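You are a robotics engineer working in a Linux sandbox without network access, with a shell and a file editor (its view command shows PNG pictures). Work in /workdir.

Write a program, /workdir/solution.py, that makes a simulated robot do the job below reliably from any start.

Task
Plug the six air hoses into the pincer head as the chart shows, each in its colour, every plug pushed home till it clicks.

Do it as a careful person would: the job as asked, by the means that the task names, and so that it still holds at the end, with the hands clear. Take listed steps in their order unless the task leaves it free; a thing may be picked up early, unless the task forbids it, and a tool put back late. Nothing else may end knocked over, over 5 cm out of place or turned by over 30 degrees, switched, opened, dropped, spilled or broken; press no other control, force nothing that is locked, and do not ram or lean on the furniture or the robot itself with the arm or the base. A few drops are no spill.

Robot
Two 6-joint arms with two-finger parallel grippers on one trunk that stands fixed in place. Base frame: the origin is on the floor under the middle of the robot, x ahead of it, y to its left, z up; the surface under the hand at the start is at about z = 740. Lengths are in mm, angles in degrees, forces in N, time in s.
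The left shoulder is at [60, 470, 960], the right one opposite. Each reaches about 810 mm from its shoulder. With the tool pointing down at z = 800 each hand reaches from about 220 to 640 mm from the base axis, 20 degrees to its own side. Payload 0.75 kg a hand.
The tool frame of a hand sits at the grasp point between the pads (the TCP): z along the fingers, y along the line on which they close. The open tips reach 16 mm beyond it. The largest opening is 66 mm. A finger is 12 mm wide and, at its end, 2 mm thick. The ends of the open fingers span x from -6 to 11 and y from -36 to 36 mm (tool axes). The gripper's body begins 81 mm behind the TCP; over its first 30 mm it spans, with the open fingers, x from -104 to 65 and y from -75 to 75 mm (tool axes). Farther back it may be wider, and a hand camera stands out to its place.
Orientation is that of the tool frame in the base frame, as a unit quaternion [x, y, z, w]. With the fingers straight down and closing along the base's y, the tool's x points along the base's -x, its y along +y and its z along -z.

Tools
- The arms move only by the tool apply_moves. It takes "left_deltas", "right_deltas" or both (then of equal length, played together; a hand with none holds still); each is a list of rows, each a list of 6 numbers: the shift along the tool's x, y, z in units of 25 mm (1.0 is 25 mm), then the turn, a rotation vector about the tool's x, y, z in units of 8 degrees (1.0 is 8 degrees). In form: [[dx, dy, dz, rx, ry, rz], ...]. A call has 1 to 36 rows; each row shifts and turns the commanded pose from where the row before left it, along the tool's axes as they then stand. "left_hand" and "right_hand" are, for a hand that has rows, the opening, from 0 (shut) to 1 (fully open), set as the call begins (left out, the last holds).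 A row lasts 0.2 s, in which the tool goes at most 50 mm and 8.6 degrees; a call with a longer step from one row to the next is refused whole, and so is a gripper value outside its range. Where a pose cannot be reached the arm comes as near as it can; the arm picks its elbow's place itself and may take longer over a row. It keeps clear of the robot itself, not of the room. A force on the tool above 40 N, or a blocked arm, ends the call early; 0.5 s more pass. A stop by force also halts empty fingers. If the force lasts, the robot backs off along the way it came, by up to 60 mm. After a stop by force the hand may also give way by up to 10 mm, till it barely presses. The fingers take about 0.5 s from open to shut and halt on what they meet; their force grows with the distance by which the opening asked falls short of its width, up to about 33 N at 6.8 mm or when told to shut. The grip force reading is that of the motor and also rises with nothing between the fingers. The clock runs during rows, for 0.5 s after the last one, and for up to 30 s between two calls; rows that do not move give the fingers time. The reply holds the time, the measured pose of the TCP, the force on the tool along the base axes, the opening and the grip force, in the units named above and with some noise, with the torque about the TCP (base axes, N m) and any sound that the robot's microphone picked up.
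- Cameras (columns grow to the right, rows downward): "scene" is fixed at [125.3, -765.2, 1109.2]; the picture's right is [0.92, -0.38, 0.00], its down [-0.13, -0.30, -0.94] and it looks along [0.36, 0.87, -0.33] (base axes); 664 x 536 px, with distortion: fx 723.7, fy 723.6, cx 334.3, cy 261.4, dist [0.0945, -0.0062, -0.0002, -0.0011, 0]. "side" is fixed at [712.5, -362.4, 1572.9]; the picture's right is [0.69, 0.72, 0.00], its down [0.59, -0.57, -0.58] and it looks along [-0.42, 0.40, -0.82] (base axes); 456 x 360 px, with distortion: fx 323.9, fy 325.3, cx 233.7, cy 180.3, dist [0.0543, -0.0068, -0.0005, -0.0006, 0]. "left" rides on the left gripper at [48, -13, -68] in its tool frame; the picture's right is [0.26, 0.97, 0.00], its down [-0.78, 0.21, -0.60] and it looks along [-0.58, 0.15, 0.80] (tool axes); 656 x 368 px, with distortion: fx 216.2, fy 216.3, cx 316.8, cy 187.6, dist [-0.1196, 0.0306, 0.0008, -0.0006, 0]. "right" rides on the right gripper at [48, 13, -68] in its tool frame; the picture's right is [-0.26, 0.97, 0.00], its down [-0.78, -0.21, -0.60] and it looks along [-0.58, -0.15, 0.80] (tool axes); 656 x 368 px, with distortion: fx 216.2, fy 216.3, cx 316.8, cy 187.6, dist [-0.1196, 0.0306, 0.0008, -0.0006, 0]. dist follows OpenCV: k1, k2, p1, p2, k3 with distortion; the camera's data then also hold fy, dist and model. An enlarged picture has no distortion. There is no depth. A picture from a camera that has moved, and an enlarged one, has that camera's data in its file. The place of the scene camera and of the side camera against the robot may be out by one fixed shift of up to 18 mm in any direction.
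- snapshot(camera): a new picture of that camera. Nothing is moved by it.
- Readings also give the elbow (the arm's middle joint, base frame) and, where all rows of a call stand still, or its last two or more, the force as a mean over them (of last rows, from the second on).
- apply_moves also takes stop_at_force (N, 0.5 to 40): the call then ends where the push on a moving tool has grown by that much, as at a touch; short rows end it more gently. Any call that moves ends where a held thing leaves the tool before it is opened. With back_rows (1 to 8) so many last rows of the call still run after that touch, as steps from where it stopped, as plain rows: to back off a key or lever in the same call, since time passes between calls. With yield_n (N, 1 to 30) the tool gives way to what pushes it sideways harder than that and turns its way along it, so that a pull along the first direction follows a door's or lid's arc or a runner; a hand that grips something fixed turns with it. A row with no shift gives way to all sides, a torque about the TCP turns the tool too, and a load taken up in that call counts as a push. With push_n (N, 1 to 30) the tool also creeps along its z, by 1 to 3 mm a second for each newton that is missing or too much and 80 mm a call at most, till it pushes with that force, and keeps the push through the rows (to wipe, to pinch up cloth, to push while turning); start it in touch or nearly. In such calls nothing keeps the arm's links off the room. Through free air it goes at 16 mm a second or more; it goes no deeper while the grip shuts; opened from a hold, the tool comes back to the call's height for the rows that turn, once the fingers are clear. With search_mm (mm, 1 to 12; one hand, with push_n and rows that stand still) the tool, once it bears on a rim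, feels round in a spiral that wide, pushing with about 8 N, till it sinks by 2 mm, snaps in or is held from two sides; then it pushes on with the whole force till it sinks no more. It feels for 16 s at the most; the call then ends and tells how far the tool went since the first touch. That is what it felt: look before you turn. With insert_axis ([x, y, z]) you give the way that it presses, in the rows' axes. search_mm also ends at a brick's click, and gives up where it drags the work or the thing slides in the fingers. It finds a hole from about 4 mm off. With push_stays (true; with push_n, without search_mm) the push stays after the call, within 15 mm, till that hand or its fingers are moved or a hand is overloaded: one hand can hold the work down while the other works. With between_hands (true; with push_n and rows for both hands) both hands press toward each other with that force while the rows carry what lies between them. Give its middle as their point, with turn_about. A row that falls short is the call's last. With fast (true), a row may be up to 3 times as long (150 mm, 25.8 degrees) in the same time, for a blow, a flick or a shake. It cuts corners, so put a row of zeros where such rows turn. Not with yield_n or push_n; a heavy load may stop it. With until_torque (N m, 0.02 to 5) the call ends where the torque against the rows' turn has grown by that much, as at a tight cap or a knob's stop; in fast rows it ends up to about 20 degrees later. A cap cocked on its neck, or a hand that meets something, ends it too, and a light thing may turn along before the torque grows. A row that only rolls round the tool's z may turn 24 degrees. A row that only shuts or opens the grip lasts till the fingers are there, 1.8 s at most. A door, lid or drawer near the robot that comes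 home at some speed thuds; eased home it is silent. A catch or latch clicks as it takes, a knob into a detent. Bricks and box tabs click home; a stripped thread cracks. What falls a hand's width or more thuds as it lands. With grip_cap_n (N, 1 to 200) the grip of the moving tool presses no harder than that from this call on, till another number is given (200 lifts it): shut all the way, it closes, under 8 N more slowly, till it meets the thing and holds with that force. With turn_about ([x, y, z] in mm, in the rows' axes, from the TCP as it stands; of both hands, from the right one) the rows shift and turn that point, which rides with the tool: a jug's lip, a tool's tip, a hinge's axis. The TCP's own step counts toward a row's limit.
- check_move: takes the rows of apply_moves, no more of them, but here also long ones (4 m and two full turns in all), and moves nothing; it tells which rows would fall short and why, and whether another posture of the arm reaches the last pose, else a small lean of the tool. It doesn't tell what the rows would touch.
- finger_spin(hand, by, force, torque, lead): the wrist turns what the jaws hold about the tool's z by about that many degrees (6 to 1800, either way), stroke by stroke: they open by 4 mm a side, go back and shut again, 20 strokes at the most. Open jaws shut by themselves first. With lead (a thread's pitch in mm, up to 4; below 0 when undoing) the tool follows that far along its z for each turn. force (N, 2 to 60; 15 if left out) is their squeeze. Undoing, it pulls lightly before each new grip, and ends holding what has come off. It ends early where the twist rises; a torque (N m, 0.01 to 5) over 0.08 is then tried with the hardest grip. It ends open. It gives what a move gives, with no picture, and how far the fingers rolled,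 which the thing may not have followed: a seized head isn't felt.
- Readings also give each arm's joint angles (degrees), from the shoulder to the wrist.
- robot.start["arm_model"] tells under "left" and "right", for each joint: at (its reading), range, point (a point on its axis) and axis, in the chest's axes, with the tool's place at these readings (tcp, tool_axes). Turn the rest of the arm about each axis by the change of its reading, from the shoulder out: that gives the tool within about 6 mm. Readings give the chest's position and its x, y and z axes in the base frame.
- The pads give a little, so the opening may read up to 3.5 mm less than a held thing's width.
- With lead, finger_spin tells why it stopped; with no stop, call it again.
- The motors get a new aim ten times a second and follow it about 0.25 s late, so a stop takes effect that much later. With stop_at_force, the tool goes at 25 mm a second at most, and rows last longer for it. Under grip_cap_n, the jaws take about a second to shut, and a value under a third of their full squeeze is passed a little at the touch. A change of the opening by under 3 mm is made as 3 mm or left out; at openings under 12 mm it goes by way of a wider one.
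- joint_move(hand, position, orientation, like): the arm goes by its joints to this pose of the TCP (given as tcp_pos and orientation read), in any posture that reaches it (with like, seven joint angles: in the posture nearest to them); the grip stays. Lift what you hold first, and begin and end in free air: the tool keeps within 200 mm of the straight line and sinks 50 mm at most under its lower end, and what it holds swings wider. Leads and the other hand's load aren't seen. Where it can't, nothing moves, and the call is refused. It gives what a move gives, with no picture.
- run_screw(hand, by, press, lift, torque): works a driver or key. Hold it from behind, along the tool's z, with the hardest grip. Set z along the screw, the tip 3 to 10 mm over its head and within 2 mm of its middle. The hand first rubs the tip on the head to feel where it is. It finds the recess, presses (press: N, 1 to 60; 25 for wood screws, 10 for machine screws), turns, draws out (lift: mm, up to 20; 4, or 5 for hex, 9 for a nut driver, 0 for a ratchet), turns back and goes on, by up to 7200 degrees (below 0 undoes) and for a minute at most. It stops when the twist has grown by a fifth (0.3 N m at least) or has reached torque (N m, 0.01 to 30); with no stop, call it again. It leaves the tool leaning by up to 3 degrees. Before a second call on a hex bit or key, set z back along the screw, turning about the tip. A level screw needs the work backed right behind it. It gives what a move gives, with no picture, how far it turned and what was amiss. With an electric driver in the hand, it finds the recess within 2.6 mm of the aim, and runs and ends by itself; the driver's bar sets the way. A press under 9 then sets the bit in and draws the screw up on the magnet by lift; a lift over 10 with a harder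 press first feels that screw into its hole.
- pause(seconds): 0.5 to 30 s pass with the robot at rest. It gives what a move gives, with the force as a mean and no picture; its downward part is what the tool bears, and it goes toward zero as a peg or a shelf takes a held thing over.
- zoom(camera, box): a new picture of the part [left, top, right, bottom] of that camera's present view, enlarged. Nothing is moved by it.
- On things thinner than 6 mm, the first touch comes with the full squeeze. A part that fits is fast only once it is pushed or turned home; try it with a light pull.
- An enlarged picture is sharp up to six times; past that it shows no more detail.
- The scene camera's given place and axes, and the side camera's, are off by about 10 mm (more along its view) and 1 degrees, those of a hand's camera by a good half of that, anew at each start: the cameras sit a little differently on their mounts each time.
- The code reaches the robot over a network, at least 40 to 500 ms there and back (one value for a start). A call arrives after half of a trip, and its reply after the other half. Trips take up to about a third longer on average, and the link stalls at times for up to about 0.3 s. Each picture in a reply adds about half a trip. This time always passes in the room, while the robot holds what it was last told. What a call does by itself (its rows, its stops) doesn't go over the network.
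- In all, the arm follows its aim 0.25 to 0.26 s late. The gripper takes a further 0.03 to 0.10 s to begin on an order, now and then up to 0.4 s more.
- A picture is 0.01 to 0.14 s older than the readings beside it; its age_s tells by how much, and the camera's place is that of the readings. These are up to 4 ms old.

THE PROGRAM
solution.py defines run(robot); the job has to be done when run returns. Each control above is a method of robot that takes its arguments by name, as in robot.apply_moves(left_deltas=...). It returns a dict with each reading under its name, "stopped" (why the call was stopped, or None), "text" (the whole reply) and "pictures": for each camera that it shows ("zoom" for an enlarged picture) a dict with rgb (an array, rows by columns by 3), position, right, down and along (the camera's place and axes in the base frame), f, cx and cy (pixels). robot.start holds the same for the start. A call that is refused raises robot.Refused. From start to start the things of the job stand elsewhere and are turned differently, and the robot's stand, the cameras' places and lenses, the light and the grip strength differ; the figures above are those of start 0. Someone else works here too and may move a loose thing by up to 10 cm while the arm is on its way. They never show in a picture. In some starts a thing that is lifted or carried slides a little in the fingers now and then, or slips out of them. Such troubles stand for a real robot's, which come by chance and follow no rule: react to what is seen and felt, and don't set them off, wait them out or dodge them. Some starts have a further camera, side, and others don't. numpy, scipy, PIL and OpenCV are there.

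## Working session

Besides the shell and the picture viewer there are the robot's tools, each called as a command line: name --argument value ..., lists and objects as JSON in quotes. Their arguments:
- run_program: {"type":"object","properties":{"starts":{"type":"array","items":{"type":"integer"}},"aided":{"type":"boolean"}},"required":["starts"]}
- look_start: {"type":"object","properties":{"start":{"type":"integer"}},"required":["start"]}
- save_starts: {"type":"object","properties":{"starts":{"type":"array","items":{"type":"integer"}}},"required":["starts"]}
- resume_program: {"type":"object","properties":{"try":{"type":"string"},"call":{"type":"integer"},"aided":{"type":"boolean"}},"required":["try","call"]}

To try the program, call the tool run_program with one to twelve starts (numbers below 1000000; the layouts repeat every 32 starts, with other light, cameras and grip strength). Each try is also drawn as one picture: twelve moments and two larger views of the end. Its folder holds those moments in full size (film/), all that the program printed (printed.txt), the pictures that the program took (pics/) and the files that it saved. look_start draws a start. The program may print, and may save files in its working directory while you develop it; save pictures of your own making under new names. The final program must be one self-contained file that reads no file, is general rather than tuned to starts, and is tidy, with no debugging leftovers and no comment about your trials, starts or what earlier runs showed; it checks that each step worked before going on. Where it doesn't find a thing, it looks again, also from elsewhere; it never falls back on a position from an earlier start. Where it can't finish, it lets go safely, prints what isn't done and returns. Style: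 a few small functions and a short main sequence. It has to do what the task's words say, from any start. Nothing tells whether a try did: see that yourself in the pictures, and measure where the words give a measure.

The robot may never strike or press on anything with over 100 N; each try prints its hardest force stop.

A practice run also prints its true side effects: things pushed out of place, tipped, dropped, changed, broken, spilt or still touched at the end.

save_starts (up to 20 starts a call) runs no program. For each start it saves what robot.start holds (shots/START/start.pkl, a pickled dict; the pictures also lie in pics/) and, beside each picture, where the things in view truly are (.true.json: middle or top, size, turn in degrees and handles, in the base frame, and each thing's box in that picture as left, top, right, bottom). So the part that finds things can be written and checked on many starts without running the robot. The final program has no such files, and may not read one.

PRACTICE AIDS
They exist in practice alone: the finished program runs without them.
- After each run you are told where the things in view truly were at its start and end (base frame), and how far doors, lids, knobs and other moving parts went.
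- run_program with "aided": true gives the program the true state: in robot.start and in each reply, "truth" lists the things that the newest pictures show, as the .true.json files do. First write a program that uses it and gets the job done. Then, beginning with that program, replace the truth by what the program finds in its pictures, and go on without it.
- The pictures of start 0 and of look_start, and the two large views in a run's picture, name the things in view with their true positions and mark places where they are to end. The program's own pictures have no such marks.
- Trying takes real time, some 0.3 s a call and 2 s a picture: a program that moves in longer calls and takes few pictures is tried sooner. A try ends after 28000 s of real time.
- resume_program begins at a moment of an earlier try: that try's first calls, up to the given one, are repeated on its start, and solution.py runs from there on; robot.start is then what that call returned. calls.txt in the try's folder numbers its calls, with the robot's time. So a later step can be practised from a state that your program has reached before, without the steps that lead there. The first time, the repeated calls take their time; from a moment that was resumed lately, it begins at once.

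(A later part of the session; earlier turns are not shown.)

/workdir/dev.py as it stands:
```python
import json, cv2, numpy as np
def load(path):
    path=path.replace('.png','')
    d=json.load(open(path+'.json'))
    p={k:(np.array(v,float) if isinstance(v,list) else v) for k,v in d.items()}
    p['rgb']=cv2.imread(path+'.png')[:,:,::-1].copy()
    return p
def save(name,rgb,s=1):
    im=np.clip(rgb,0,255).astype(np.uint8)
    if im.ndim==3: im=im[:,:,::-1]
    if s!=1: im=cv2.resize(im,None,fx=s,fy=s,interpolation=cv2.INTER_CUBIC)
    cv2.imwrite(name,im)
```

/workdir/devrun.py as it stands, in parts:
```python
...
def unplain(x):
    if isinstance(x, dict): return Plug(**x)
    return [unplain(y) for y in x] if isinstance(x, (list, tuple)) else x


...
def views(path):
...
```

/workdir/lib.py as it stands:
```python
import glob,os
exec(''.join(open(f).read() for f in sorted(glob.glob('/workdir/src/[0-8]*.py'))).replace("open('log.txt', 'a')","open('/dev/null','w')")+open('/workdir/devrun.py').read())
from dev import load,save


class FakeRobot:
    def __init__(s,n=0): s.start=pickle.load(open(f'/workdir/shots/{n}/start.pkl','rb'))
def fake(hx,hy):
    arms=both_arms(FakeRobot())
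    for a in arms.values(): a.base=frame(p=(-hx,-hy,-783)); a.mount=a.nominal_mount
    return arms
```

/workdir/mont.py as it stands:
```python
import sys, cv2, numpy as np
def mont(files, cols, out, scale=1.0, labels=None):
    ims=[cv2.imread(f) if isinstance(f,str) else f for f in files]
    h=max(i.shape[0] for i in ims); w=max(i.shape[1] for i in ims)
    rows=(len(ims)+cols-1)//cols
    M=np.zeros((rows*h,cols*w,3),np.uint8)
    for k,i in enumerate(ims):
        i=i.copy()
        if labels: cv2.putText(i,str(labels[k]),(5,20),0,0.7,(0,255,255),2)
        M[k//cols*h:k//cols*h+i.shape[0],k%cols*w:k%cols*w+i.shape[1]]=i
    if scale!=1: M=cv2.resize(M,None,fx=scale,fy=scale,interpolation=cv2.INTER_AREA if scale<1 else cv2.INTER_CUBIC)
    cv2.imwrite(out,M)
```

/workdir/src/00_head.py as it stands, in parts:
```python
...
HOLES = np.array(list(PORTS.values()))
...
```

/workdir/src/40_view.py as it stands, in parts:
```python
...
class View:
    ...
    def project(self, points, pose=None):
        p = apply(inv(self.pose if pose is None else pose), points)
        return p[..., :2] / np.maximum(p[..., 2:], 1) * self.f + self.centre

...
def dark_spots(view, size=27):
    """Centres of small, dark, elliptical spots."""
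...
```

run_program --starts '[34,38,32,39,40,41,42,43,44,48,51,52]' --aided true

```text
start 34: the program ran to its end; ended at 1393 s after 604 calls; force stops 2, the hardest at 40 N; side effects: none; picture: runs/044_start34/film.png
truly, at the start (base frame, mm): blue air hose middle [315.0, 229.0, 746.0]; blue hose plug middle [230.0, 178.0, 747.0], turned 140.0 degrees; blue hose plug middle [270.0, 133.0, 747.0], turned 146.0 degrees; red air hose middle [342.0, 248.0, 743.0]; red hose plug middle [366.0, 150.0, 747.0], turned 26.0 degrees; red hose plug middle [405.0, 170.0, 747.0], turned -156.0 degrees; red air hose middle [500.0, 228.0, 743.0]; red hose plug middle [474.0, 130.0, 747.0], turned -2.0 degrees; red hose plug middle [518.0, 129.0, 747.0], turned 177.0 degrees; red air hose middle [271.0, -391.0, 743.0]; red hose plug middle [248.0, -292.0, 747.0], turned 179.0 degrees; red hose plug middle [292.0, -291.0, 747.0], turned 180.0 degrees; blue air hose middle [357.0, -409.0, 743.0]; blue hose plug middle [333.0, -311.0, 747.0], turned 171.0 degrees; blue hose plug middle [377.0, -310.0, 747.0], turned 2.0 degrees; blue air hose middle [503.0, -423.0, 743.0]
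truly, at the end (base frame, mm): blue air hose middle [322.0, 223.0, 743.0]; blue hose plug middle [230.0, 179.0, 747.0], turned 130.0 degrees; blue hose plug middle [269.0, 134.0, 747.0], turned -42.0 degrees; red air hose middle [372.0, -124.0, 878.0]; red hose plug middle [405.0, -100.0, 791.0], turned 113.0 degrees; red hose plug middle [338.0, -80.0, 791.0], turned 94.0 degrees; red air hose middle [500.0, 228.0, 743.0]; red hose plug middle [474.0, 130.0, 747.0], turned -2.0 degrees; red hose plug middle [518.0, 129.0, 747.0], turned 177.0 degrees; red air hose middle [271.0, -391.0, 743.0]; red hose plug middle [248.0, -292.0, 747.0], turned 179.0 degrees; red hose plug middle [292.0, -291.0, 747.0], turned 180.0 degrees; blue air hose middle [435.0, -191.0, 781.0]; blue hose plug middle [486.0, -48.0, 762.0], turned -159.0 degrees; blue hose plug middle [385.0, -327.0, 749.0], turned 15.0 degrees; blue air hose middle [395.0, -96.0, 835.0]
The plug has come out of port TOE blue.
Trouble: stopped in row 21 (right hand): the held thing left the tool.
Trouble: the plug did not enter port TOE blue.
Trouble: stopped in row 3 (left hand): the force on the tool passed its limit at 40 N (the readings are from after the stop).
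Trouble: stopped in row 3 (left hand): the force on the tool passed its limit at 40 N (the readings are from after the stop).
Trouble: stopped in row 7 (left hand): the arm was blocked (hand on something outside).
Trouble: stopped in row 7 (left hand): the arm was blocked (hand on something outside).
Trouble: the fingers missed the plug.
Trouble: the plug did not stay in port TOE blue.
Not done: the hose from port 5 to TOE blue.
Not done: the hose from port 2 to LEFT red.
Not done: the hose from port 1 to LEFT blue.
Not done: the hose from port 4 to RIGHT red.
Not done: the hose from port 6 to RIGHT blue.

start 38: the program ran to its end; ended at 1067 s after 442 calls; force stops 5, the hardest at 58 N; side effects: none; picture: runs/044_start38/film.png
truly, at the start (base frame, mm): blue air hose middle [341.0, 289.0, 743.0]; blue hose plug middle [280.0, 208.0, 747.0], turned -25.0 degrees; blue hose plug middle [320.0, 190.0, 747.0], turned -24.0 degrees; red air hose middle [413.0, 308.0, 743.0]; red hose plug middle [376.0, 214.0, 747.0], turned -8.0 degrees; red hose plug middle [420.0, 207.0, 747.0], turned 172.0 degrees; red air hose middle [531.0, 245.0, 743.0]; red hose plug middle [472.0, 164.0, 747.0], turned -23.0 degrees; red hose plug middle [512.0, 146.0, 747.0], turned 156.0 degrees; red air hose middle [255.0, -331.0, 743.0]; red hose plug middle [254.0, -230.0, 747.0], turned 166.0 degrees; red hose plug middle [298.0, -239.0, 747.0], turned 167.0 degrees; blue air hose middle [409.0, -411.0, 743.0]; blue hose plug middle [382.0, -314.0, 747.0], turned 172.0 degrees; blue hose plug middle [426.0, -311.0, 747.0], turned 3.0 degrees; blue air hose middle [527.0, -355.0, 743.0]
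truly, at the end (base frame, mm): blue air hose middle [341.0, 289.0, 743.0]; blue hose plug middle [280.0, 208.0, 747.0], turned -25.0 degrees; blue hose plug middle [320.0, 190.0, 747.0], turned -24.0 degrees; red air hose middle [413.0, 308.0, 743.0]; red hose plug middle [376.0, 214.0, 747.0], turned -8.0 degrees; red hose plug middle [420.0, 207.0, 747.0], turned 172.0 degrees; red air hose middle [376.0, -97.0, 846.0]; red hose plug middle [405.0, -50.0, 791.0], turned 105.0 degrees; red hose plug middle [338.0, -30.0, 791.0], turned 69.0 degrees; red air hose middle [255.0, -331.0, 743.0]; red hose plug middle [254.0, -230.0, 747.0], turned 166.0 degrees; red hose plug middle [298.0, -239.0, 747.0], turned 167.0 degrees; blue air hose middle [425.0, -166.0, 824.0]; blue hose plug middle [366.0, -89.0, 765.0], turned -142.0 degrees; blue hose plug middle [395.0, -209.0, 747.0], turned -82.0 degrees; blue air hose middle [409.0, -115.0, 863.0]
The plug has come out of port TOE blue.
Trouble: a plug slipped out of the fingers.
Trouble: stopped in row 9 (left hand): the force on the tool passed its limit at 45 N (the readings are from after the stop).
Trouble: stopped in row 7 (left hand): the arm was blocked (hand on something outside).
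Trouble: stopped in row 7 (left hand): the arm was blocked (hand on something outside).
Trouble: stopped in row 6 (left hand): the force on the tool passed its limit at 40 N (the readings are from after the stop).
Trouble: stopped in row 9 (left hand): the force on the tool passed its limit at 48 N (the readings are from after the stop).
Trouble: stopped in row 9 (left hand): the force on the tool passed its limit at 53 N (the readings are from after the stop).
Trouble: stopped in row 8 (left hand): the force on the tool passed its limit at 58 N (the readings are from after the stop).
Not done: the hose from port 5 to TOE blue.
Not done: the hose from port 2 to LEFT red.
Not done: the hose from port 1 to LEFT blue.
Not done: the hose from port 4 to RIGHT red.
Not done: the hose from port 6 to RIGHT blue.

start 32: the program ran to its end; ended at 1202 s after 502 calls; force stops 5, the hardest at 43 N; side effects: none; picture: runs/044_start32/film.png
truly, at the start (base frame, mm): blue air hose middle [282.0, 370.0, 743.0]; blue hose plug middle [268.0, 269.0, 747.0], turned 5.0 degrees; blue hose plug middle [312.0, 273.0, 747.0], turned 6.0 degrees; red air hose middle [422.0, 379.0, 743.0]; red hose plug middle [384.0, 285.0, 747.0], turned -9.0 degrees; red hose plug middle [428.0, 278.0, 747.0], turned 170.0 degrees; red air hose middle [524.0, 373.0, 743.0]; red hose plug middle [534.0, 273.0, 747.0], turned 19.0 degrees; red hose plug middle [576.0, 287.0, 747.0], turned -162.0 degrees; red air hose middle [289.0, -278.0, 744.0]; red hose plug middle [231.0, -197.0, 747.0], turned 24.0 degrees; red hose plug middle [269.0, -177.0, 747.0], turned -123.0 degrees; blue air hose middle [322.0, -270.0, 744.0]; blue hose plug middle [333.0, -170.0,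 747.0], turned -19.0 degrees; blue hose plug middle [376.0, -183.0, 747.0], turned -20.0 degrees; blue air hose middle [503.0, -278.0, 743.0]
truly, at the end (base frame, mm): blue air hose middle [383.0, -27.0, 809.0]; blue hose plug middle [470.0, 49.0, 791.0], turned 104.0 degrees; blue hose plug middle [266.0, 6.0, 747.0], turned 9.0 degrees; red air hose middle [388.0, 15.0, 850.0]; red hose plug middle [405.0, 50.0, 791.0], turned 107.0 degrees; red hose plug middle [338.0, 70.0, 791.0], turned 98.0 degrees; red air hose middle [524.0, 373.0, 743.0]; red hose plug middle [534.0, 273.0, 747.0], turned 19.0 degrees; red hose plug middle [576.0, 287.0, 747.0], turned -162.0 degrees; red air hose middle [337.0, -230.0, 743.0]; red hose plug middle [236.0, -199.0, 747.0], turned -119.0 degrees; red hose plug middle [267.0, -159.0, 747.0], turned -120.0 degrees; blue air hose middle [423.0, -71.0, 824.0]; blue hose plug middle [367.0, -38.0, 765.0], turned -156.0 degrees; blue hose plug middle [387.0, -108.0, 747.0], turned -99.0 degrees; blue air hose middle [503.0, -278.0, 743.0]
The plug has come out of port TOE blue.
Trouble: stopped in row 17 (right hand): the held thing left the tool.
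Trouble: stopped in row 7 (left hand): the held thing left the tool.
Trouble: stopped in row 7 (left hand): the force on the tool passed its limit at 42 N (the readings are from after the stop).
Trouble: stopped in row 9 (left hand): the force on the tool passed its limit at 40 N (the readings are from after the stop).
Trouble: stopped in row 7 (left hand): the force on the tool passed its limit at 40 N (the readings are from after the stop).
Trouble: stopped in row 5 (left hand): the force on the tool passed its limit at 42 N (the readings are from after the stop).
Trouble: stopped in row 7 (left hand): the arm was blocked (hand on something outside).
Trouble: stopped in row 7 (left hand): the force on the tool passed its limit at 43 N (the readings are from after the stop).
Not done: the hose from port 5 to TOE blue.
Not done: the hose from port 2 to LEFT red.
Not done: the hose from port 1 to LEFT blue.
Not done: the hose from port 4 to RIGHT red.
Not done: the hose from port 6 to RIGHT blue.

start 39: the program ran to its end; ended at 1463 s after 648 calls; force stops 4, the hardest at 44 N; side effects: none; picture: runs/044_start39/film.png
truly, at the start (base frame, mm): blue air hose middle [282.0, 346.0, 743.0]; blue hose plug middle [222.0, 264.0, 747.0], turned -23.0 degrees; blue hose plug middle [262.0, 246.0, 747.0], turned -23.0 degrees; red air hose middle [391.0, 386.0, 743.0]; red hose plug middle [325.0, 309.0, 747.0], turned -27.0 degrees; red hose plug middle [364.0, 289.0, 747.0], turned 152.0 degrees; red air hose middle [566.0, 342.0, 743.0]; red hose plug middle [497.0, 268.0, 747.0], turned -30.0 degrees; red hose plug middle [535.0, 246.0, 747.0], turned 149.0 degrees; red air hose middle [291.0, -246.0, 743.0]; red hose plug middle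 [264.0, -148.0, 747.0], turned -179.0 degrees; red hose plug middle [308.0, -146.0, 747.0], turned -178.0 degrees; blue air hose middle [383.0, -296.0, 743.0]; blue hose plug middle [379.0, -195.0, 747.0], turned 159.0 degrees; blue hose plug middle [422.0, -203.0, 747.0], turned -10.0 degrees; blue air hose middle [497.0, -282.0, 743.0]
truly, at the end (base frame, mm): blue air hose middle [282.0, 346.0, 743.0]; blue hose plug middle [222.0, 264.0, 747.0], turned -23.0 degrees; blue hose plug middle [262.0, 246.0, 747.0], turned -23.0 degrees; red air hose middle [391.0, 386.0, 743.0]; red hose plug middle [325.0, 309.0, 747.0], turned -27.0 degrees; red hose plug middle [364.0, 289.0, 747.0], turned 152.0 degrees; red air hose middle [373.0, 10.0, 827.0]; red hose plug middle [405.0, 50.0, 791.0], turned 103.0 degrees; red hose plug middle [338.0, 70.0, 791.0], turned 92.0 degrees; red air hose middle [291.0, -246.0, 743.0]; red hose plug middle [264.0, -148.0, 747.0], turned -179.0 degrees; red hose plug middle [308.0, -146.0, 747.0], turned -178.0 degrees; blue air hose middle [467.0, -134.0, 752.0]; blue hose plug middle [482.0, 7.0, 757.0], turned 51.0 degrees; blue hose plug middle [373.0, -148.0, 750.0], turned -21.0 degrees; blue air hose middle [416.0, -24.0, 793.0]
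The plug has come out of port TOE blue.
Trouble: stopped in row 19 (right hand): the held thing left the tool.
Trouble: stopped in row 7 (left hand): the force on the tool passed its limit at 44 N (the readings are from after the stop).
Trouble: stopped in row 4 (left hand): the force on the tool passed its limit at 40 N (the readings are from after the stop).
Trouble: stopped in row 7 (left hand): the arm was blocked (hand on something outside).
Trouble: stopped in row 4 (left hand): the force on the tool passed its limit at 40 N (the readings are from after the stop).
Trouble: the plug did not enter port TOE blue.
Trouble: stopped in row 4 (left hand): the force on the tool passed its limit at 40 N (the readings are from after the stop).
Trouble: the plug did not stay in port TOE blue.
Not done: the hose from port 5 to TOE blue.
Not done: the hose from port 2 to LEFT red.
Not done: the hose from port 1 to LEFT blue.
Not done: the hose from port 4 to RIGHT red.
Not done: the hose from port 6 to RIGHT blue.

start 40: the program ran to its end; ended at 1120 s after 424 calls; force stops 6, the hardest at 55 N; side effects: none; picture: runs/044_start40/film.png
truly, at the start (base frame, mm): blue air hose middle [312.0, 242.0, 743.0]; blue hose plug middle [267.0, 151.0, 747.0], turned -13.0 degrees; blue hose plug middle [310.0, 140.0, 747.0], turned -13.0 degrees; red air hose middle [461.0, 306.0, 743.0]; red hose plug middle [403.0, 223.0, 747.0], turned -22.0 degrees; red hose plug middle [444.0, 206.0, 747.0], turned 157.0 degrees; red air hose middle [634.0, 308.0, 743.0]; red hose plug middle [573.0, 228.0, 747.0], turned -24.0 degrees; red hose plug middle [612.0, 209.0, 747.0], turned 155.0 degrees; red air hose middle [275.0, -347.0, 743.0]; red hose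 plug middle [316.0, -255.0, 747.0], turned 141.0 degrees; red hose plug middle [352.0, -281.0, 747.0], turned 143.0 degrees; blue air hose middle [383.0, -296.0, 743.0]; blue hose plug middle [385.0, -195.0, 747.0], turned 162.0 degrees; blue hose plug middle [427.0, -207.0, 747.0], turned -16.0 degrees; blue air hose middle [651.0, -296.0, 743.0]
truly, at the end (base frame, mm): blue air hose middle [481.0, -77.0, 840.0]; blue hose plug middle [521.0, -1.0, 793.0], turned 96.0 degrees; blue hose plug middle [388.0, -60.0, 796.0], turned 120.0 degrees; red air hose middle [461.0, 306.0, 743.0]; red hose plug middle [403.0, 223.0, 747.0], turned -22.0 degrees; red hose plug middle [444.0, 206.0, 747.0], turned 158.0 degrees; red air hose middle [434.0, -28.0, 869.0]; red hose plug middle [455.0, 0.0, 791.0], turned 114.0 degrees; red hose plug middle [388.0, 20.0, 791.0], turned 57.0 degrees; red air hose middle [275.0, -347.0, 743.0]; red hose plug middle [316.0, -254.0, 747.0], turned -36.0 degrees; red hose plug middle [352.0, -281.0, 747.0], turned -36.0 degrees; blue air hose middle [406.0, -195.0, 748.0]; blue hose plug middle [308.0, -173.0, 747.0], turned -111.0 degrees; blue hose plug middle [336.0, -210.0, 748.0], turned -19.0 degrees; blue air hose middle [651.0, -296.0, 743.0]
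The plug has come out of port TOE blue.
Trouble: stopped in row 8 (right hand): the force on the tool passed its limit at 40 N (the readings are from after the stop).
Trouble: stopped in row 9 (left hand): the force on the tool passed its limit at 41 N (the readings are from after the stop).
Trouble: stopped in row 7 (left hand): the force on the tool passed its limit at 40 N (the readings are from after the stop).
Trouble: stopped in row 7 (left hand): the arm was blocked (hand on something outside).
Trouble: stopped in row 7 (left hand): the arm was blocked (hand on something outside).
Trouble: stopped in row 9 (left hand): the force on the tool passed its limit at 40 N (the readings are from after the stop).
Trouble: stopped in row 9 (left hand): the force on the tool passed its limit at 49 N (the readings are from after the stop).
Trouble: stopped in row 9 (left hand): the force on the tool passed its limit at 55 N (the readings are from after the stop).
Not done: the hose from port 5 to TOE blue.
Not done: the hose from port 2 to LEFT red.
Not done: the hose from port 1 to LEFT blue.
Not done: the hose from port 4 to RIGHT red.
Not done: the hose from port 6 to RIGHT blue.

start 41: the program ran to its end; ended at 1515 s after 648 calls; force stops 7, the hardest at 58 N; side effects: none; picture: runs/044_start41/film.png
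truly, at the start (base frame, mm): blue air hose middle [350.0, 261.0, 743.0]; blue hose plug middle [364.0, 160.0, 747.0], turned 21.0 degrees; blue hose plug middle [406.0, 176.0, 747.0], turned 22.0 degrees; red air hose middle [468.0, 237.0, 743.0]; red hose plug middle [447.0, 138.0, 747.0], turned 1.0 degrees; red hose plug middle [491.0, 138.0, 747.0], turned -180.0 degrees; red air hose middle [628.0, 237.0, 743.0]; red hose plug middle [551.0, 172.0, 747.0], turned -37.0 degrees; red hose plug middle [585.0, 146.0, 747.0], turned 142.0 degrees; red air hose middle [404.0, -395.0, 743.0]; red hose plug middle [350.0, -310.0, 747.0], turned -159.0 degrees; red hose plug middle [391.0, -294.0, 747.0], turned -169.0 degrees; blue air hose middle [464.0, -343.0, 743.0]; blue hose plug middle [465.0, -242.0, 747.0], turned -11.0 degrees; blue hose plug middle [508.0, -252.0, 747.0], turned -13.0 degrees; blue air hose middle [542.0, -406.0, 743.0]
truly, at the end (base frame, mm): blue air hose middle [350.0, 261.0, 743.0]; blue hose plug middle [364.0, 160.0, 747.0], turned 21.0 degrees; blue hose plug middle [405.0, 176.0, 747.0], turned -160.0 degrees; red air hose middle [480.0, -75.0, 876.0]; red hose plug middle [505.0, -50.0, 791.0], turned 107.0 degrees; red hose plug middle [438.0, -30.0, 791.0], turned 95.0 degrees; red air hose middle [433.0, -230.0, 759.0]; red hose plug middle [375.0, -118.0, 755.0], turned 68.0 degrees; red hose plug middle [355.0, -297.0, 747.0], turned -124.0 degrees; red air hose middle [493.0, -6.0, 875.0]; red hose plug middle [506.0, 44.0, 792.0], turned 119.0 degrees; red hose plug middle [438.0, 10.0, 793.0], turned -10.0 degrees; blue air hose middle [491.0, -39.0, 859.0]; blue hose plug middle [570.0, -50.0, 791.0], turned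 88.0 degrees; blue hose plug middle [438.0, -110.0, 791.0], turned 95.0 degrees; blue air hose middle [542.0, -406.0, 743.0]
The plug has come out of port LEFT red.
Trouble: stopped in row 7 (left hand): the force on the tool passed its limit at 40 N (the readings are from after the stop).
Trouble: stopped in row 3 (left hand): the force on the tool passed its limit at 40 N (the readings are from after the stop).
Trouble: stopped in row 9 (left hand): the force on the tool passed its limit at 50 N (the readings are from after the stop).
Trouble: stopped in row 7 (left hand): the force on the tool passed its limit at 40 N (the readings are from after the stop).
Trouble: stopped in row 4 (left hand): the arm was blocked.
Trouble: stopped in row 1 (left hand): the force on the tool passed its limit at 40 N (the readings are from after the stop).
Trouble: stopped in row 8 (left hand): the force on the tool passed its limit at 58 N (the readings are from after the stop).
Trouble: stopped in row 9 (left hand): the force on the tool passed its limit at 51 N (the readings are from after the stop).
Not done: the hose from port 2 to LEFT red.
Not done: the hose from port 1 to LEFT blue.
Not done: the hose from port 4 to RIGHT red.
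Not done: the hose from port 6 to RIGHT blue.

start 42: the program ran to its end; ended at 1170 s after 478 calls; force stops 2, the hardest at 40 N; side effects: none; picture: runs/044_start42/film.png
truly, at the start (base frame, mm): blue air hose middle [277.0, 378.0, 746.0]; blue hose plug middle [248.0, 285.0, 747.0], turned 171.0 degrees; blue hose plug middle [296.0, 282.0, 747.0], turned -165.0 degrees; red air hose middle [379.0, 351.0, 743.0]; red hose plug middle [375.0, 250.0, 747.0], turned 7.0 degrees; red hose plug middle [418.0, 257.0, 747.0], turned -169.0 degrees; red air hose middle [518.0, 328.0, 743.0]; red hose plug middle [531.0, 228.0, 747.0], turned 21.0 degrees; red hose plug middle [572.0, 243.0, 747.0], turned -160.0 degrees; red air hose middle [263.0, -331.0, 743.0]; red hose plug middle [214.0, -242.0, 747.0], turned -165.0 degrees; red hose plug middle [257.0, -230.0, 747.0], turned -164.0 degrees; blue air hose middle [341.0, -334.0, 743.0]; blue hose plug middle [352.0, -234.0, 747.0], turned 155.0 degrees; blue hose plug middle [394.0, -249.0, 747.0], turned -19.0 degrees; blue air hose middle [522.0, -297.0, 743.0]
truly, at the end (base frame, mm): blue air hose middle [277.0, 378.0, 746.0]; blue hose plug middle [248.0, 285.0, 747.0], turned 171.0 degrees; blue hose plug middle [296.0, 282.0, 747.0], turned -165.0 degrees; red air hose middle [373.0, -23.0, 879.0]; red hose plug middle [405.0, 0.0, 791.0], turned 118.0 degrees; red hose plug middle [338.0, 20.0, 791.0], turned 89.0 degrees; red air hose middle [518.0, 328.0, 743.0]; red hose plug middle [531.0, 228.0, 747.0], turned 21.0 degrees; red hose plug middle [572.0, 243.0, 747.0], turned -160.0 degrees; red air hose middle [263.0, -331.0, 743.0]; red hose plug middle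 [214.0, -242.0, 747.0], turned -165.0 degrees; red hose plug middle [257.0, -230.0, 747.0], turned -164.0 degrees; blue air hose middle [415.0, -99.0, 802.0]; blue hose plug middle [425.0, 49.0, 762.0], turned 174.0 degrees; blue hose plug middle [383.0, -225.0, 747.0], turned 120.0 degrees; blue air hose middle [440.0, -100.0, 810.0]
The plug has come out of port TOE blue.
Trouble: stopped in row 21 (right hand): the held thing left the tool.
Trouble: stopped in row 5 (left hand): the force on the tool passed its limit at 40 N (the readings are from after the stop).
Trouble: stopped in row 7 (left hand): the arm was blocked (hand on something outside).
Trouble: stopped in row 7 (left hand): the force on the tool passed its limit at 40 N (the readings are from after the stop).
Trouble: stopped in row 7 (left hand): the arm was blocked (hand on something outside).
Trouble: stopped in row 7 (left hand): the arm was blocked (hand on something outside).
Trouble: stopped in row 7 (left hand): the arm was blocked.
Trouble: stopped in row 13 (left hand): the held thing left the tool.
Not done: the hose from port 5 to TOE blue.
Not done: the hose from port 2 to LEFT red.
Not done: the hose from port 1 to LEFT blue.
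Not done: the hose from port 4 to RIGHT red.
Not done: the hose from port 6 to RIGHT blue.

start 43: the program ran to its end; ended at 1050 s after 410 calls; force stops 6, the hardest at 55 N; side effects: none; picture: runs/044_start43/film.png
truly, at the start (base frame, mm): blue air hose middle [358.0, 268.0, 745.0]; blue hose plug middle [313.0, 175.0, 747.0], turned -14.0 degrees; blue hose plug middle [355.0, 169.0, 747.0], turned -14.0 degrees; red air hose middle [417.0, 267.0, 744.0]; red hose plug middle [408.0, 170.0, 747.0], turned 8.0 degrees; red hose plug middle [452.0, 169.0, 747.0], turned 10.0 degrees; red air hose middle [563.0, 280.0, 743.0]; red hose plug middle [527.0, 186.0, 747.0], turned -8.0 degrees; red hose plug middle [570.0, 179.0, 747.0], turned 171.0 degrees; red air hose middle [323.0, -391.0, 743.0]; red hose plug middle [292.0, -294.0, 747.0], turned -177.0 degrees; red hose plug middle [336.0, -290.0, 747.0], turned -176.0 degrees; blue air hose middle [411.0, -343.0, 743.0]; blue hose plug middle [383.0, -246.0, 747.0], turned 173.0 degrees; blue hose plug middle [427.0, -244.0, 747.0], turned 4.0 degrees; blue air hose middle [512.0, -402.0, 743.0]
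truly, at the end (base frame, mm): blue air hose middle [358.0, 268.0, 745.0]; blue hose plug middle [313.0, 175.0, 747.0], turned -14.0 degrees; blue hose plug middle [355.0, 169.0, 747.0], turned -14.0 degrees; red air hose middle [416.0, 267.0, 744.0]; red hose plug middle [408.0, 170.0, 747.0], turned 8.0 degrees; red hose plug middle [452.0, 169.0, 747.0], turned 10.0 degrees; red air hose middle [415.0, -76.0, 880.0]; red hose plug middle [455.0, -51.0, 792.0], turned 105.0 degrees; red hose plug middle [388.0, -31.0, 792.0], turned 99.0 degrees; red air hose middle [323.0, -391.0, 743.0]; red hose plug middle [292.0, -294.0, 747.0], turned -175.0 degrees; red hose plug middle [336.0, -291.0, 747.0], turned 6.0 degrees; blue air hose middle [431.0, -248.0, 755.0]; blue hose plug middle [358.0, -157.0, 794.0], turned 5.0 degrees; blue hose plug middle [345.0, -272.0, 749.0], turned 25.0 degrees; blue air hose middle [470.0, -123.0, 841.0]
The plug has come out of port TOE blue.
Trouble: stopped in row 20 (right hand): the held thing left the tool.
Trouble: stopped in row 17 (right hand): the force on the tool passed its limit at 55 N (the readings are from after the stop).
Trouble: stopped in row 4 (right hand): the force on the tool passed its limit at 40 N (the readings are from after the stop).
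Trouble: stopped in row 4 (right hand): the force on the tool passed its limit at 40 N (the readings are from after the stop).
Trouble: stopped in row 4 (right hand): the force on the tool passed its limit at 40 N (the readings are from after the stop).
Trouble: stopped in row 7 (left hand): the arm was blocked (hand on something outside).
Trouble: stopped in row 3 (left hand): the force on the tool passed its limit at 40 N (the readings are from after the stop).
Trouble: stopped in row 6 (left hand): the force on the tool passed its limit at 41 N (the readings are from after the stop).
Not done: the hose from port 5 to TOE blue.
Not done: the hose from port 2 to LEFT red.
Not done: the hose from port 1 to LEFT blue.
Not done: the hose from port 4 to RIGHT red.
Not done: the hose from port 6 to RIGHT blue.

start 44: the program ran to its end; ended at 1154 s after 493 calls; force stops 7, the hardest at 42 N; side effects: none; picture: runs/044_start44/film.png
truly, at the start (base frame, mm): blue air hose middle [264.0, 339.0, 743.0]; blue hose plug middle [213.0, 251.0, 747.0], turned -17.0 degrees; blue hose plug middle [255.0, 238.0, 747.0], turned -17.0 degrees; red air hose middle [344.0, 348.0, 743.0]; red hose plug middle [319.0, 250.0, 747.0], turned -1.0 degrees; red hose plug middle [363.0, 249.0, 747.0], turned 178.0 degrees; red air hose middle [559.0, 351.0, 743.0]; red hose plug middle [482.0, 286.0, 747.0], turned -37.0 degrees; red hose plug middle [516.0, 260.0, 747.0], turned 142.0 degrees; red air hose middle [239.0, -252.0, 743.0]; red hose plug middle [210.0, -154.0, 747.0], turned -178.0 degrees; red hose plug middle [254.0, -152.0, 747.0], turned -177.0 degrees; blue air hose middle [332.0, -299.0, 743.0]; blue hose plug middle [323.0,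 -199.0, 747.0], turned 162.0 degrees; blue hose plug middle [367.0, -205.0, 747.0], turned -7.0 degrees; blue air hose middle [542.0, -284.0, 743.0]
truly, at the end (base frame, mm): blue air hose middle [264.0, 339.0, 743.0]; blue hose plug middle [213.0, 251.0, 747.0], turned -17.0 degrees; blue hose plug middle [255.0, 238.0, 747.0], turned -17.0 degrees; red air hose middle [344.0, 348.0, 743.0]; red hose plug middle [319.0, 250.0, 747.0], turned -1.0 degrees; red hose plug middle [363.0, 249.0, 747.0], turned 178.0 degrees; red air hose middle [379.0, 22.0, 874.0]; red hose plug middle [405.0, 50.0, 791.0], turned 103.0 degrees; red hose plug middle [338.0, 70.0, 791.0], turned 92.0 degrees; red air hose middle [239.0, -252.0, 743.0]; red hose plug middle [210.0, -154.0, 747.0], turned -178.0 degrees; red hose plug middle [254.0, -152.0, 747.0], turned -177.0 degrees; blue air hose middle [424.0, -198.0, 754.0]; blue hose plug middle [380.0, -98.0, 755.0], turned 59.0 degrees; blue hose plug middle [374.0, -171.0, 747.0], turned -51.0 degrees; blue air hose middle [404.0, 13.0, 870.0]
The plug has come out of port TOE blue.
Trouble: stopped in row 7 (right hand): the force on the tool passed its limit at 40 N (the readings are from after the stop).
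Trouble: stopped in row 8 (left hand): the force on the tool passed its limit at 42 N (the readings are from after the stop).
Trouble: stopped in row 7 (left hand): the force on the tool passed its limit at 40 N (the readings are from after the stop).
Trouble: stopped in row 9 (left hand): the force on the tool passed its limit at 42 N (the readings are from after the stop).
Trouble: stopped in row 7 (left hand): the arm was blocked (hand on something outside).
Trouble: stopped in row 4 (left hand): the force on the tool passed its limit at 40 N (the readings are from after the stop).
Trouble: stopped in row 5 (left hand): the force on the tool passed its limit at 40 N (the readings are from after the stop).
Trouble: stopped in row 9 (left hand): the force on the tool passed its limit at 40 N (the readings are from after the stop).
Not done: the hose from port 5 to TOE blue.
Not done: the hose from port 2 to LEFT red.
Not done: the hose from port 1 to LEFT blue.
Not done: the hose from port 4 to RIGHT red.
Not done: the hose from port 6 to RIGHT blue.

start 48: the program ran to its end; ended at 1424 s after 440 calls; force stops 0; side effects: none; picture: runs/044_start48/film.png
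truly, at the start (base frame, mm): blue air hose middle [308.0, 423.0, 743.0]; blue hose plug middle [273.0, 328.0, 747.0], turned -7.0 degrees; blue hose plug middle [316.0, 322.0, 747.0], turned -7.0 degrees; red air hose middle [407.0, 416.0, 743.0]; red hose plug middle [367.0, 324.0, 747.0], turned -11.0 degrees; red hose plug middle [410.0, 315.0, 747.0], turned 168.0 degrees; red air hose middle [482.0, 396.0, 743.0]; red hose plug middle [499.0, 297.0, 747.0], turned 26.0 degrees; red hose plug middle [540.0, 313.0, 747.0], turned -158.0 degrees; red air hose middle [271.0, -202.0, 743.0]; red hose plug middle [209.0, -122.0, 747.0], turned -157.0 degrees; red hose plug middle [248.0, -103.0, 747.0], turned -156.0 degrees; blue air hose middle [381.0, -206.0, 743.0]; blue hose plug middle [383.0, -105.0, 747.0], turned 156.0 degrees; blue hose plug middle [426.0, -115.0, 747.0], turned -13.0 degrees; blue air hose middle [493.0, -235.0, 743.0]
truly, at the end (base frame, mm): blue air hose middle [308.0, 423.0, 743.0]; blue hose plug middle [273.0, 328.0, 747.0], turned -7.0 degrees; blue hose plug middle [316.0, 322.0, 747.0], turned -7.0 degrees; red air hose middle [516.0, 155.0, 787.0]; red hose plug middle [404.0, 100.0, 791.0], turned 97.0 degrees; red hose plug middle [578.0, 270.0, 747.0], turned 33.0 degrees; red air hose middle [352.0, -64.0, 771.0]; red hose plug middle [255.0, -16.0, 753.0], turned -135.0 degrees; red hose plug middle [281.0, -134.0, 748.0], turned -118.0 degrees; red air hose middle [270.0, -202.0, 743.0]; red hose plug middle [209.0, -122.0, 747.0], turned -155.0 degrees; red hose plug middle [248.0, -103.0, 747.0], turned -157.0 degrees; blue air hose middle [381.0, -206.0, 743.0]; blue hose plug middle [383.0, -105.0, 747.0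], turned 166.0 degrees; blue hose plug middle [426.0, -115.0, 747.0], turned -13.0 degrees; blue air hose middle [493.0, -235.0, 743.0]
The plug has come out of port TOE red.
Trouble: stopped in row 21 (left hand): the held thing left the tool.
Trouble: a plug slipped out of the fingers.
Trouble: the hose's free end was not seen.
Trouble: the hose's free end was not seen.
Trouble: the hose's free end was not seen.
Trouble: the hose's free end was not seen.
Trouble: the hose's free end was not seen.
Trouble: the hose's free end was not seen.
Trouble: stopped in row 22 (left hand): the held thing left the tool.
Not done: the hose from port 3 to TOE red.
Not done: the hose from port 5 to TOE blue.
Not done: the hose from port 2 to LEFT red.
Not done: the hose from port 1 to LEFT blue.
Not done: the hose from port 4 to RIGHT red.
Not done: the hose from port 6 to RIGHT blue.

start 51: the program ran to its end; ended at 1184 s after 486 calls; force stops 3, the hardest at 40 N; side effects: none; picture: runs/044_start51/film.png
truly, at the start (base frame, mm): blue air hose middle [350.0, 334.0, 744.0]; blue hose plug middle [298.0, 249.0, 747.0], turned 159.0 degrees; blue hose plug middle [331.0, 235.0, 747.0], turned 162.0 degrees; red air hose middle [394.0, 299.0, 744.0]; red hose plug middle [430.0, 206.0, 747.0], turned 33.0 degrees; red hose plug middle [468.0, 228.0, 747.0], turned 35.0 degrees; red air hose middle [626.0, 287.0, 743.0]; red hose plug middle [573.0, 202.0, 747.0], turned -19.0 degrees; red hose plug middle [614.0, 187.0, 747.0], turned 160.0 degrees; red air hose middle [361.0, -339.0, 743.0]; red hose plug middle [333.0, -241.0, 747.0], turned -179.0 degrees; red hose plug middle [377.0, -239.0, 747.0], turned -178.0 degrees; blue air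 hose middle [469.0, -351.0, 743.0]; blue hose plug middle [423.0, -261.0, 747.0], turned -176.0 degrees; blue hose plug middle [466.0, -250.0, 747.0], turned 15.0 degrees; blue air hose middle [552.0, -295.0, 743.0]
truly, at the end (base frame, mm): blue air hose middle [432.0, -69.0, 795.0]; blue hose plug middle [520.0, -1.0, 791.0], turned 55.0 degrees; blue hose plug middle [368.0, -36.0, 791.0], turned -75.0 degrees; red air hose middle [348.0, 229.0, 743.0]; red hose plug middle [438.0, 193.0, 747.0], turned -98.0 degrees; red hose plug middle [451.0, 227.0, 747.0], turned -102.0 degrees; red air hose middle [626.0, 287.0, 743.0]; red hose plug middle [573.0, 202.0, 747.0], turned -19.0 degrees; red hose plug middle [614.0, 187.0, 747.0], turned 160.0 degrees; red air hose middle [431.0, 19.0, 888.0]; red hose plug middle [455.0, 0.0, 791.0], turned 70.0 degrees; red hose plug middle [388.0, 20.0, 791.0], turned 18.0 degrees; blue air hose middle [469.0, -351.0, 743.0]; blue hose plug middle [423.0, -261.0, 747.0], turned -165.0 degrees; blue hose plug middle [466.0, -250.0, 747.0], turned 15.0 degrees; blue air hose middle [416.0, -267.0, 750.0]
The plug has come out of port TOE blue.
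Trouble: stopped in row 7 (right hand): the force on the tool passed its limit at 40 N (the readings are from after the stop).
Trouble: stopped in row 7 (left hand): the arm was blocked (hand on something outside).
Trouble: stopped in row 11 (left hand): the force on the tool passed its limit at 40 N (the readings are from after the stop).
Trouble: stopped in row 9 (left hand): the force on the tool passed its limit at 40 N (the readings are from after the stop).
Trouble: stopped in row 7 (left hand): the arm was blocked (hand on something outside).
Trouble: stopped in row 7 (left hand): the arm was blocked (hand on something outside).
Trouble: stopped in row 7 (left hand): the arm was blocked (hand on something outside).
Trouble: stopped in row 7 (left hand): the arm was blocked (hand on something outside).
Not done: the hose from port 5 to TOE blue.
Not done: the hose from port 2 to LEFT red.
Not done: the hose from port 1 to LEFT blue.
Not done: the hose from port 4 to RIGHT red.
Not done: the hose from port 6 to RIGHT blue.

start 52: the program ran to its end; ended at 1576 s after 587 calls; force stops 6, the hardest at 44 N; side effects: none; picture: runs/044_start52/film.png
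truly, at the start (base frame, mm): blue air hose middle [227.0, 268.0, 743.0]; blue hose plug middle [207.0, 168.0, 747.0], turned 2.0 degrees; blue hose plug middle [251.0, 169.0, 747.0], turned 2.0 degrees; red air hose middle [374.0, 362.0, 743.0]; red hose plug middle [318.0, 278.0, 747.0], turned -21.0 degrees; red hose plug middle [359.0, 263.0, 747.0], turned 158.0 degrees; red air hose middle [512.0, 358.0, 743.0]; red hose plug middle [471.0, 266.0, 747.0], turned -11.0 degrees; red hose plug middle [514.0, 257.0, 747.0], turned 168.0 degrees; red air hose middle [312.0, -276.0, 743.0]; red hose plug middle [260.0, -189.0, 747.0], turned -163.0 degrees; red hose plug middle [302.0, -175.0, 747.0], turned -162.0 degrees; blue air hose middle [383.0, -251.0, 743.0]; blue hose plug middle [381.0, -150.0, 747.0], turned 163.0 degrees; blue hose plug middle [424.0, -159.0, 747.0], turned -11.0 degrees; blue air hose middle [466.0, -248.0, 743.0]
truly, at the end (base frame, mm): blue air hose middle [227.0, 268.0, 743.0]; blue hose plug middle [207.0, 168.0, 747.0], turned 2.0 degrees; blue hose plug middle [251.0, 169.0, 747.0], turned 2.0 degrees; red air hose middle [374.0, 362.0, 743.0]; red hose plug middle [318.0, 278.0, 747.0], turned -21.0 degrees; red hose plug middle [359.0, 263.0, 747.0], turned 158.0 degrees; red air hose middle [373.0, 39.0, 884.0]; red hose plug middle [405.0, 50.0, 791.0], turned 111.0 degrees; red hose plug middle [338.0, 70.0, 791.0], turned 96.0 degrees; red air hose middle [384.0, 116.0, 885.0]; red hose plug middle [405.0, 145.0, 791.0], turned 73.0 degrees; red hose plug middle [338.0, 110.0, 791.0], turned 20.0 degrees; blue air hose middle [427.0, -155.0, 749.0]; blue hose plug middle [378.0, -75.0, 755.0], turned -173.0 degrees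; blue hose plug middle [361.0, -156.0, 749.0], turned -15.0 degrees; blue air hose middle [393.0, 22.0, 881.0]
The plug has come out of port TOE blue.
Trouble: stopped in row 5 (right hand): the force on the tool passed its limit at 40 N (the readings are from after the stop).
Trouble: stopped in row 7 (left hand): the arm was blocked (hand on something outside).
Trouble: the plug did not enter port TOE blue.
Trouble: stopped in row 2 (left hand): the force on the tool passed its limit at 40 N (the readings are from after the stop).
Trouble: stopped in row 7 (left hand): the force on the tool passed its limit at 44 N (the readings are from after the stop).
Trouble: stopped in row 8 (left hand): the force on the tool passed its limit at 40 N (the readings are from after the stop).
Trouble: stopped in row 6 (left hand): the force on the tool passed its limit at 40 N (the readings are from after the stop).
Trouble: stopped in row 7 (left hand): the force on the tool passed its limit at 40 N (the readings are from after the stop).
Not done: the hose from port 5 to TOE blue.
Not done: the hose from port 1 to LEFT blue.
Not done: the hose from port 4 to RIGHT red.
Not done: the hose from port 6 to RIGHT blue.
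```

```bash
cd /workdir && grep -c "heard: pop" runs/044*/log.txt | tr '\n' ' '; echo; for d in runs/044*; do grep -h '^inspect' $d/log.txt | tail -2; done; cat > t5.py <<'E'
from lib import *
from mont import mont
ims=[];names=[]
for r in ('044_start34','044_start41','044_start48'):
    for t,v,e in [x for x in views(r) if x[0]=='inspect'][-2:]:
        im=cv2.resize(v.rgb,None,fx=1.2,fy=1.2,interpolation=cv2.INTER_CUBIC)
        for u in dark_spots(v): cv2.circle(im,tuple((u*1.2).astype(int)),9,(0,255,0),1)
        for u in v.project(HOLES): cv2.circle(im,tuple((u*1.2).astype(int)),1,(255,255,0),-1)
        ims.append(im[:,:,::-1].copy()); names.append(r)
print(v.rgb.shape,v.f)
mont(ims,2,'v/a.png',1,names)
E
python3 t5.py
```

```text
runs/044_start32/log.txt:1 runs/044_start34/log.txt:1 runs/044_start38/log.txt:0 runs/044_start39/log.txt:1 runs/044_start40/log.txt:0 runs/044_start41/log.txt:0 runs/044_start42/log.txt:1 runs/044_start43/log.txt:1 runs/044_start44/log.txt:0 runs/044_start48/log.txt:1 runs/044_start51/log.txt:1 runs/044_start52/log.txt:0 
inspect 0 0 *33 0 *31 0 0 *30 56 0 *0 0
inspect 0 1 *34 68 *36 0 0 *48 0 0 29 0
inspect 1 1 *35 0 *33 1 1 *31 59 1 *0 63
inspect 0 32 *34 0 *34 0 58 *30 0 28 28 0
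inspect 1 0 *33 1 *32 1 0 *30 56 62 *1 0
inspect 1 1 *33 1 *34 1 1 *6 1 28 28 64
inspect 0 0 *34 0 *32 1 0 *30 59 0 *1 0
inspect 58 67 *34 0 *35 0 0 *64 0 28 28 0
inspect 1 0 *33 1 *8 25 0 *31 1 0 *1 1
inspect 0 0 *32 0 *34 0 0 *30 0 0 28 0
inspect 0 *34 *68 86 *65 56 *59 *29 0 0 *27 0
inspect 57 *67 *89 70 *35 0 *1 *30 0 1 *28 1
inspect 0 35 *33 0 *31 1 0 *59 56 0 *0 0
inspect 0 0 *34 0 *36 0 0 *32 0 29 29 0
inspect 1 33 *32 0 *31 0 0 *29 0 0 *1 1
inspect 1 1 *31 1 *33 1 1 *30 1 1 28 1
inspect 0 0 *34 0 *33 59 0 *31 0 0 *0 0
inspect 0 0 *33 0 *35 0 0 *31 0 29 29 0
inspect 1 1 *34 0 1 1 0 *2 58 63 1 1
inspect 1 0 *33 0 0 0 1 31 1 0 1 0
inspect 0 0 *33 0 *32 63 0 *30 59 61 *0 1
inspect 1 32 *33 1 *34 1 1 *29 1 1 28 1
inspect 0 *34 *60 60 *32 0 *60 *4 56 0 *1 59
inspect 0 *32 *33 0 *34 0 *5 *30 0 28 29 0Traceback (most recent call last):
  File "/workdir/t5.py", line 5, in <module>
    for t,v,e in [x for x in views(r) if x[0]=='inspect'][-2:]:
                             ~~~~~^^^
  File "<string>", line 1230, in views
  File "<string>", line 1215, in unplain
  File "<string>", line 1214, in unplain
TypeError: Plug.__init__() got an unexpected keyword argument 'TOE red'
```

View /workdir/v/a.png

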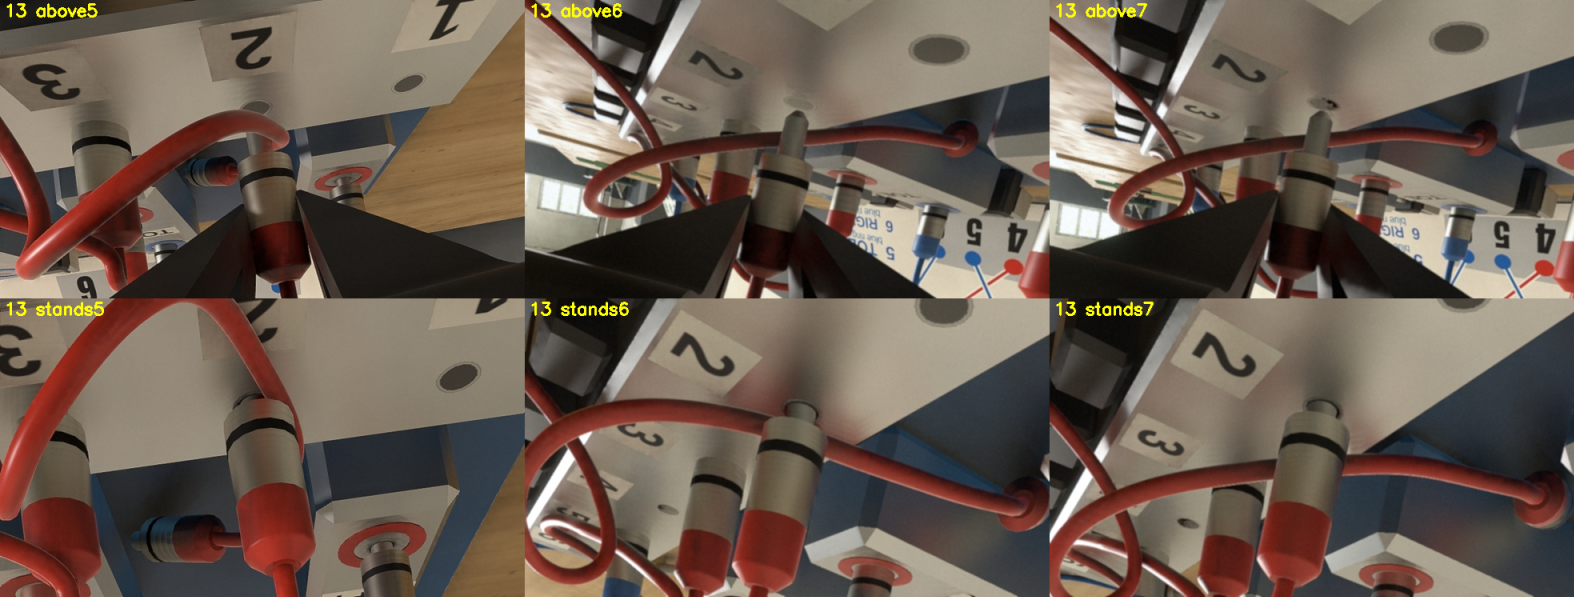

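```bash
cd /workdir && sed -i 's/if isinstance(x, dict): return Plug(\*\*x)/if isinstance(x, dict) and "axis" in x: return Plug(**x)/' devrun.py && python3 t5.py; for d in runs/044*; do grep -n -m1 "heard: pop" $d/log.txt | cut -d: -f1 | tr '\n' ' '; grep -n "^inspect" $d/log.txt | tail -1 | cut -d: -f1 | tr '\n' ';'; done
```

```text
(373, 656, 3) 298.2
334 305;321 301;313;335 309;313;422;338 312;336 310;306;210 184;339 311;442;
```

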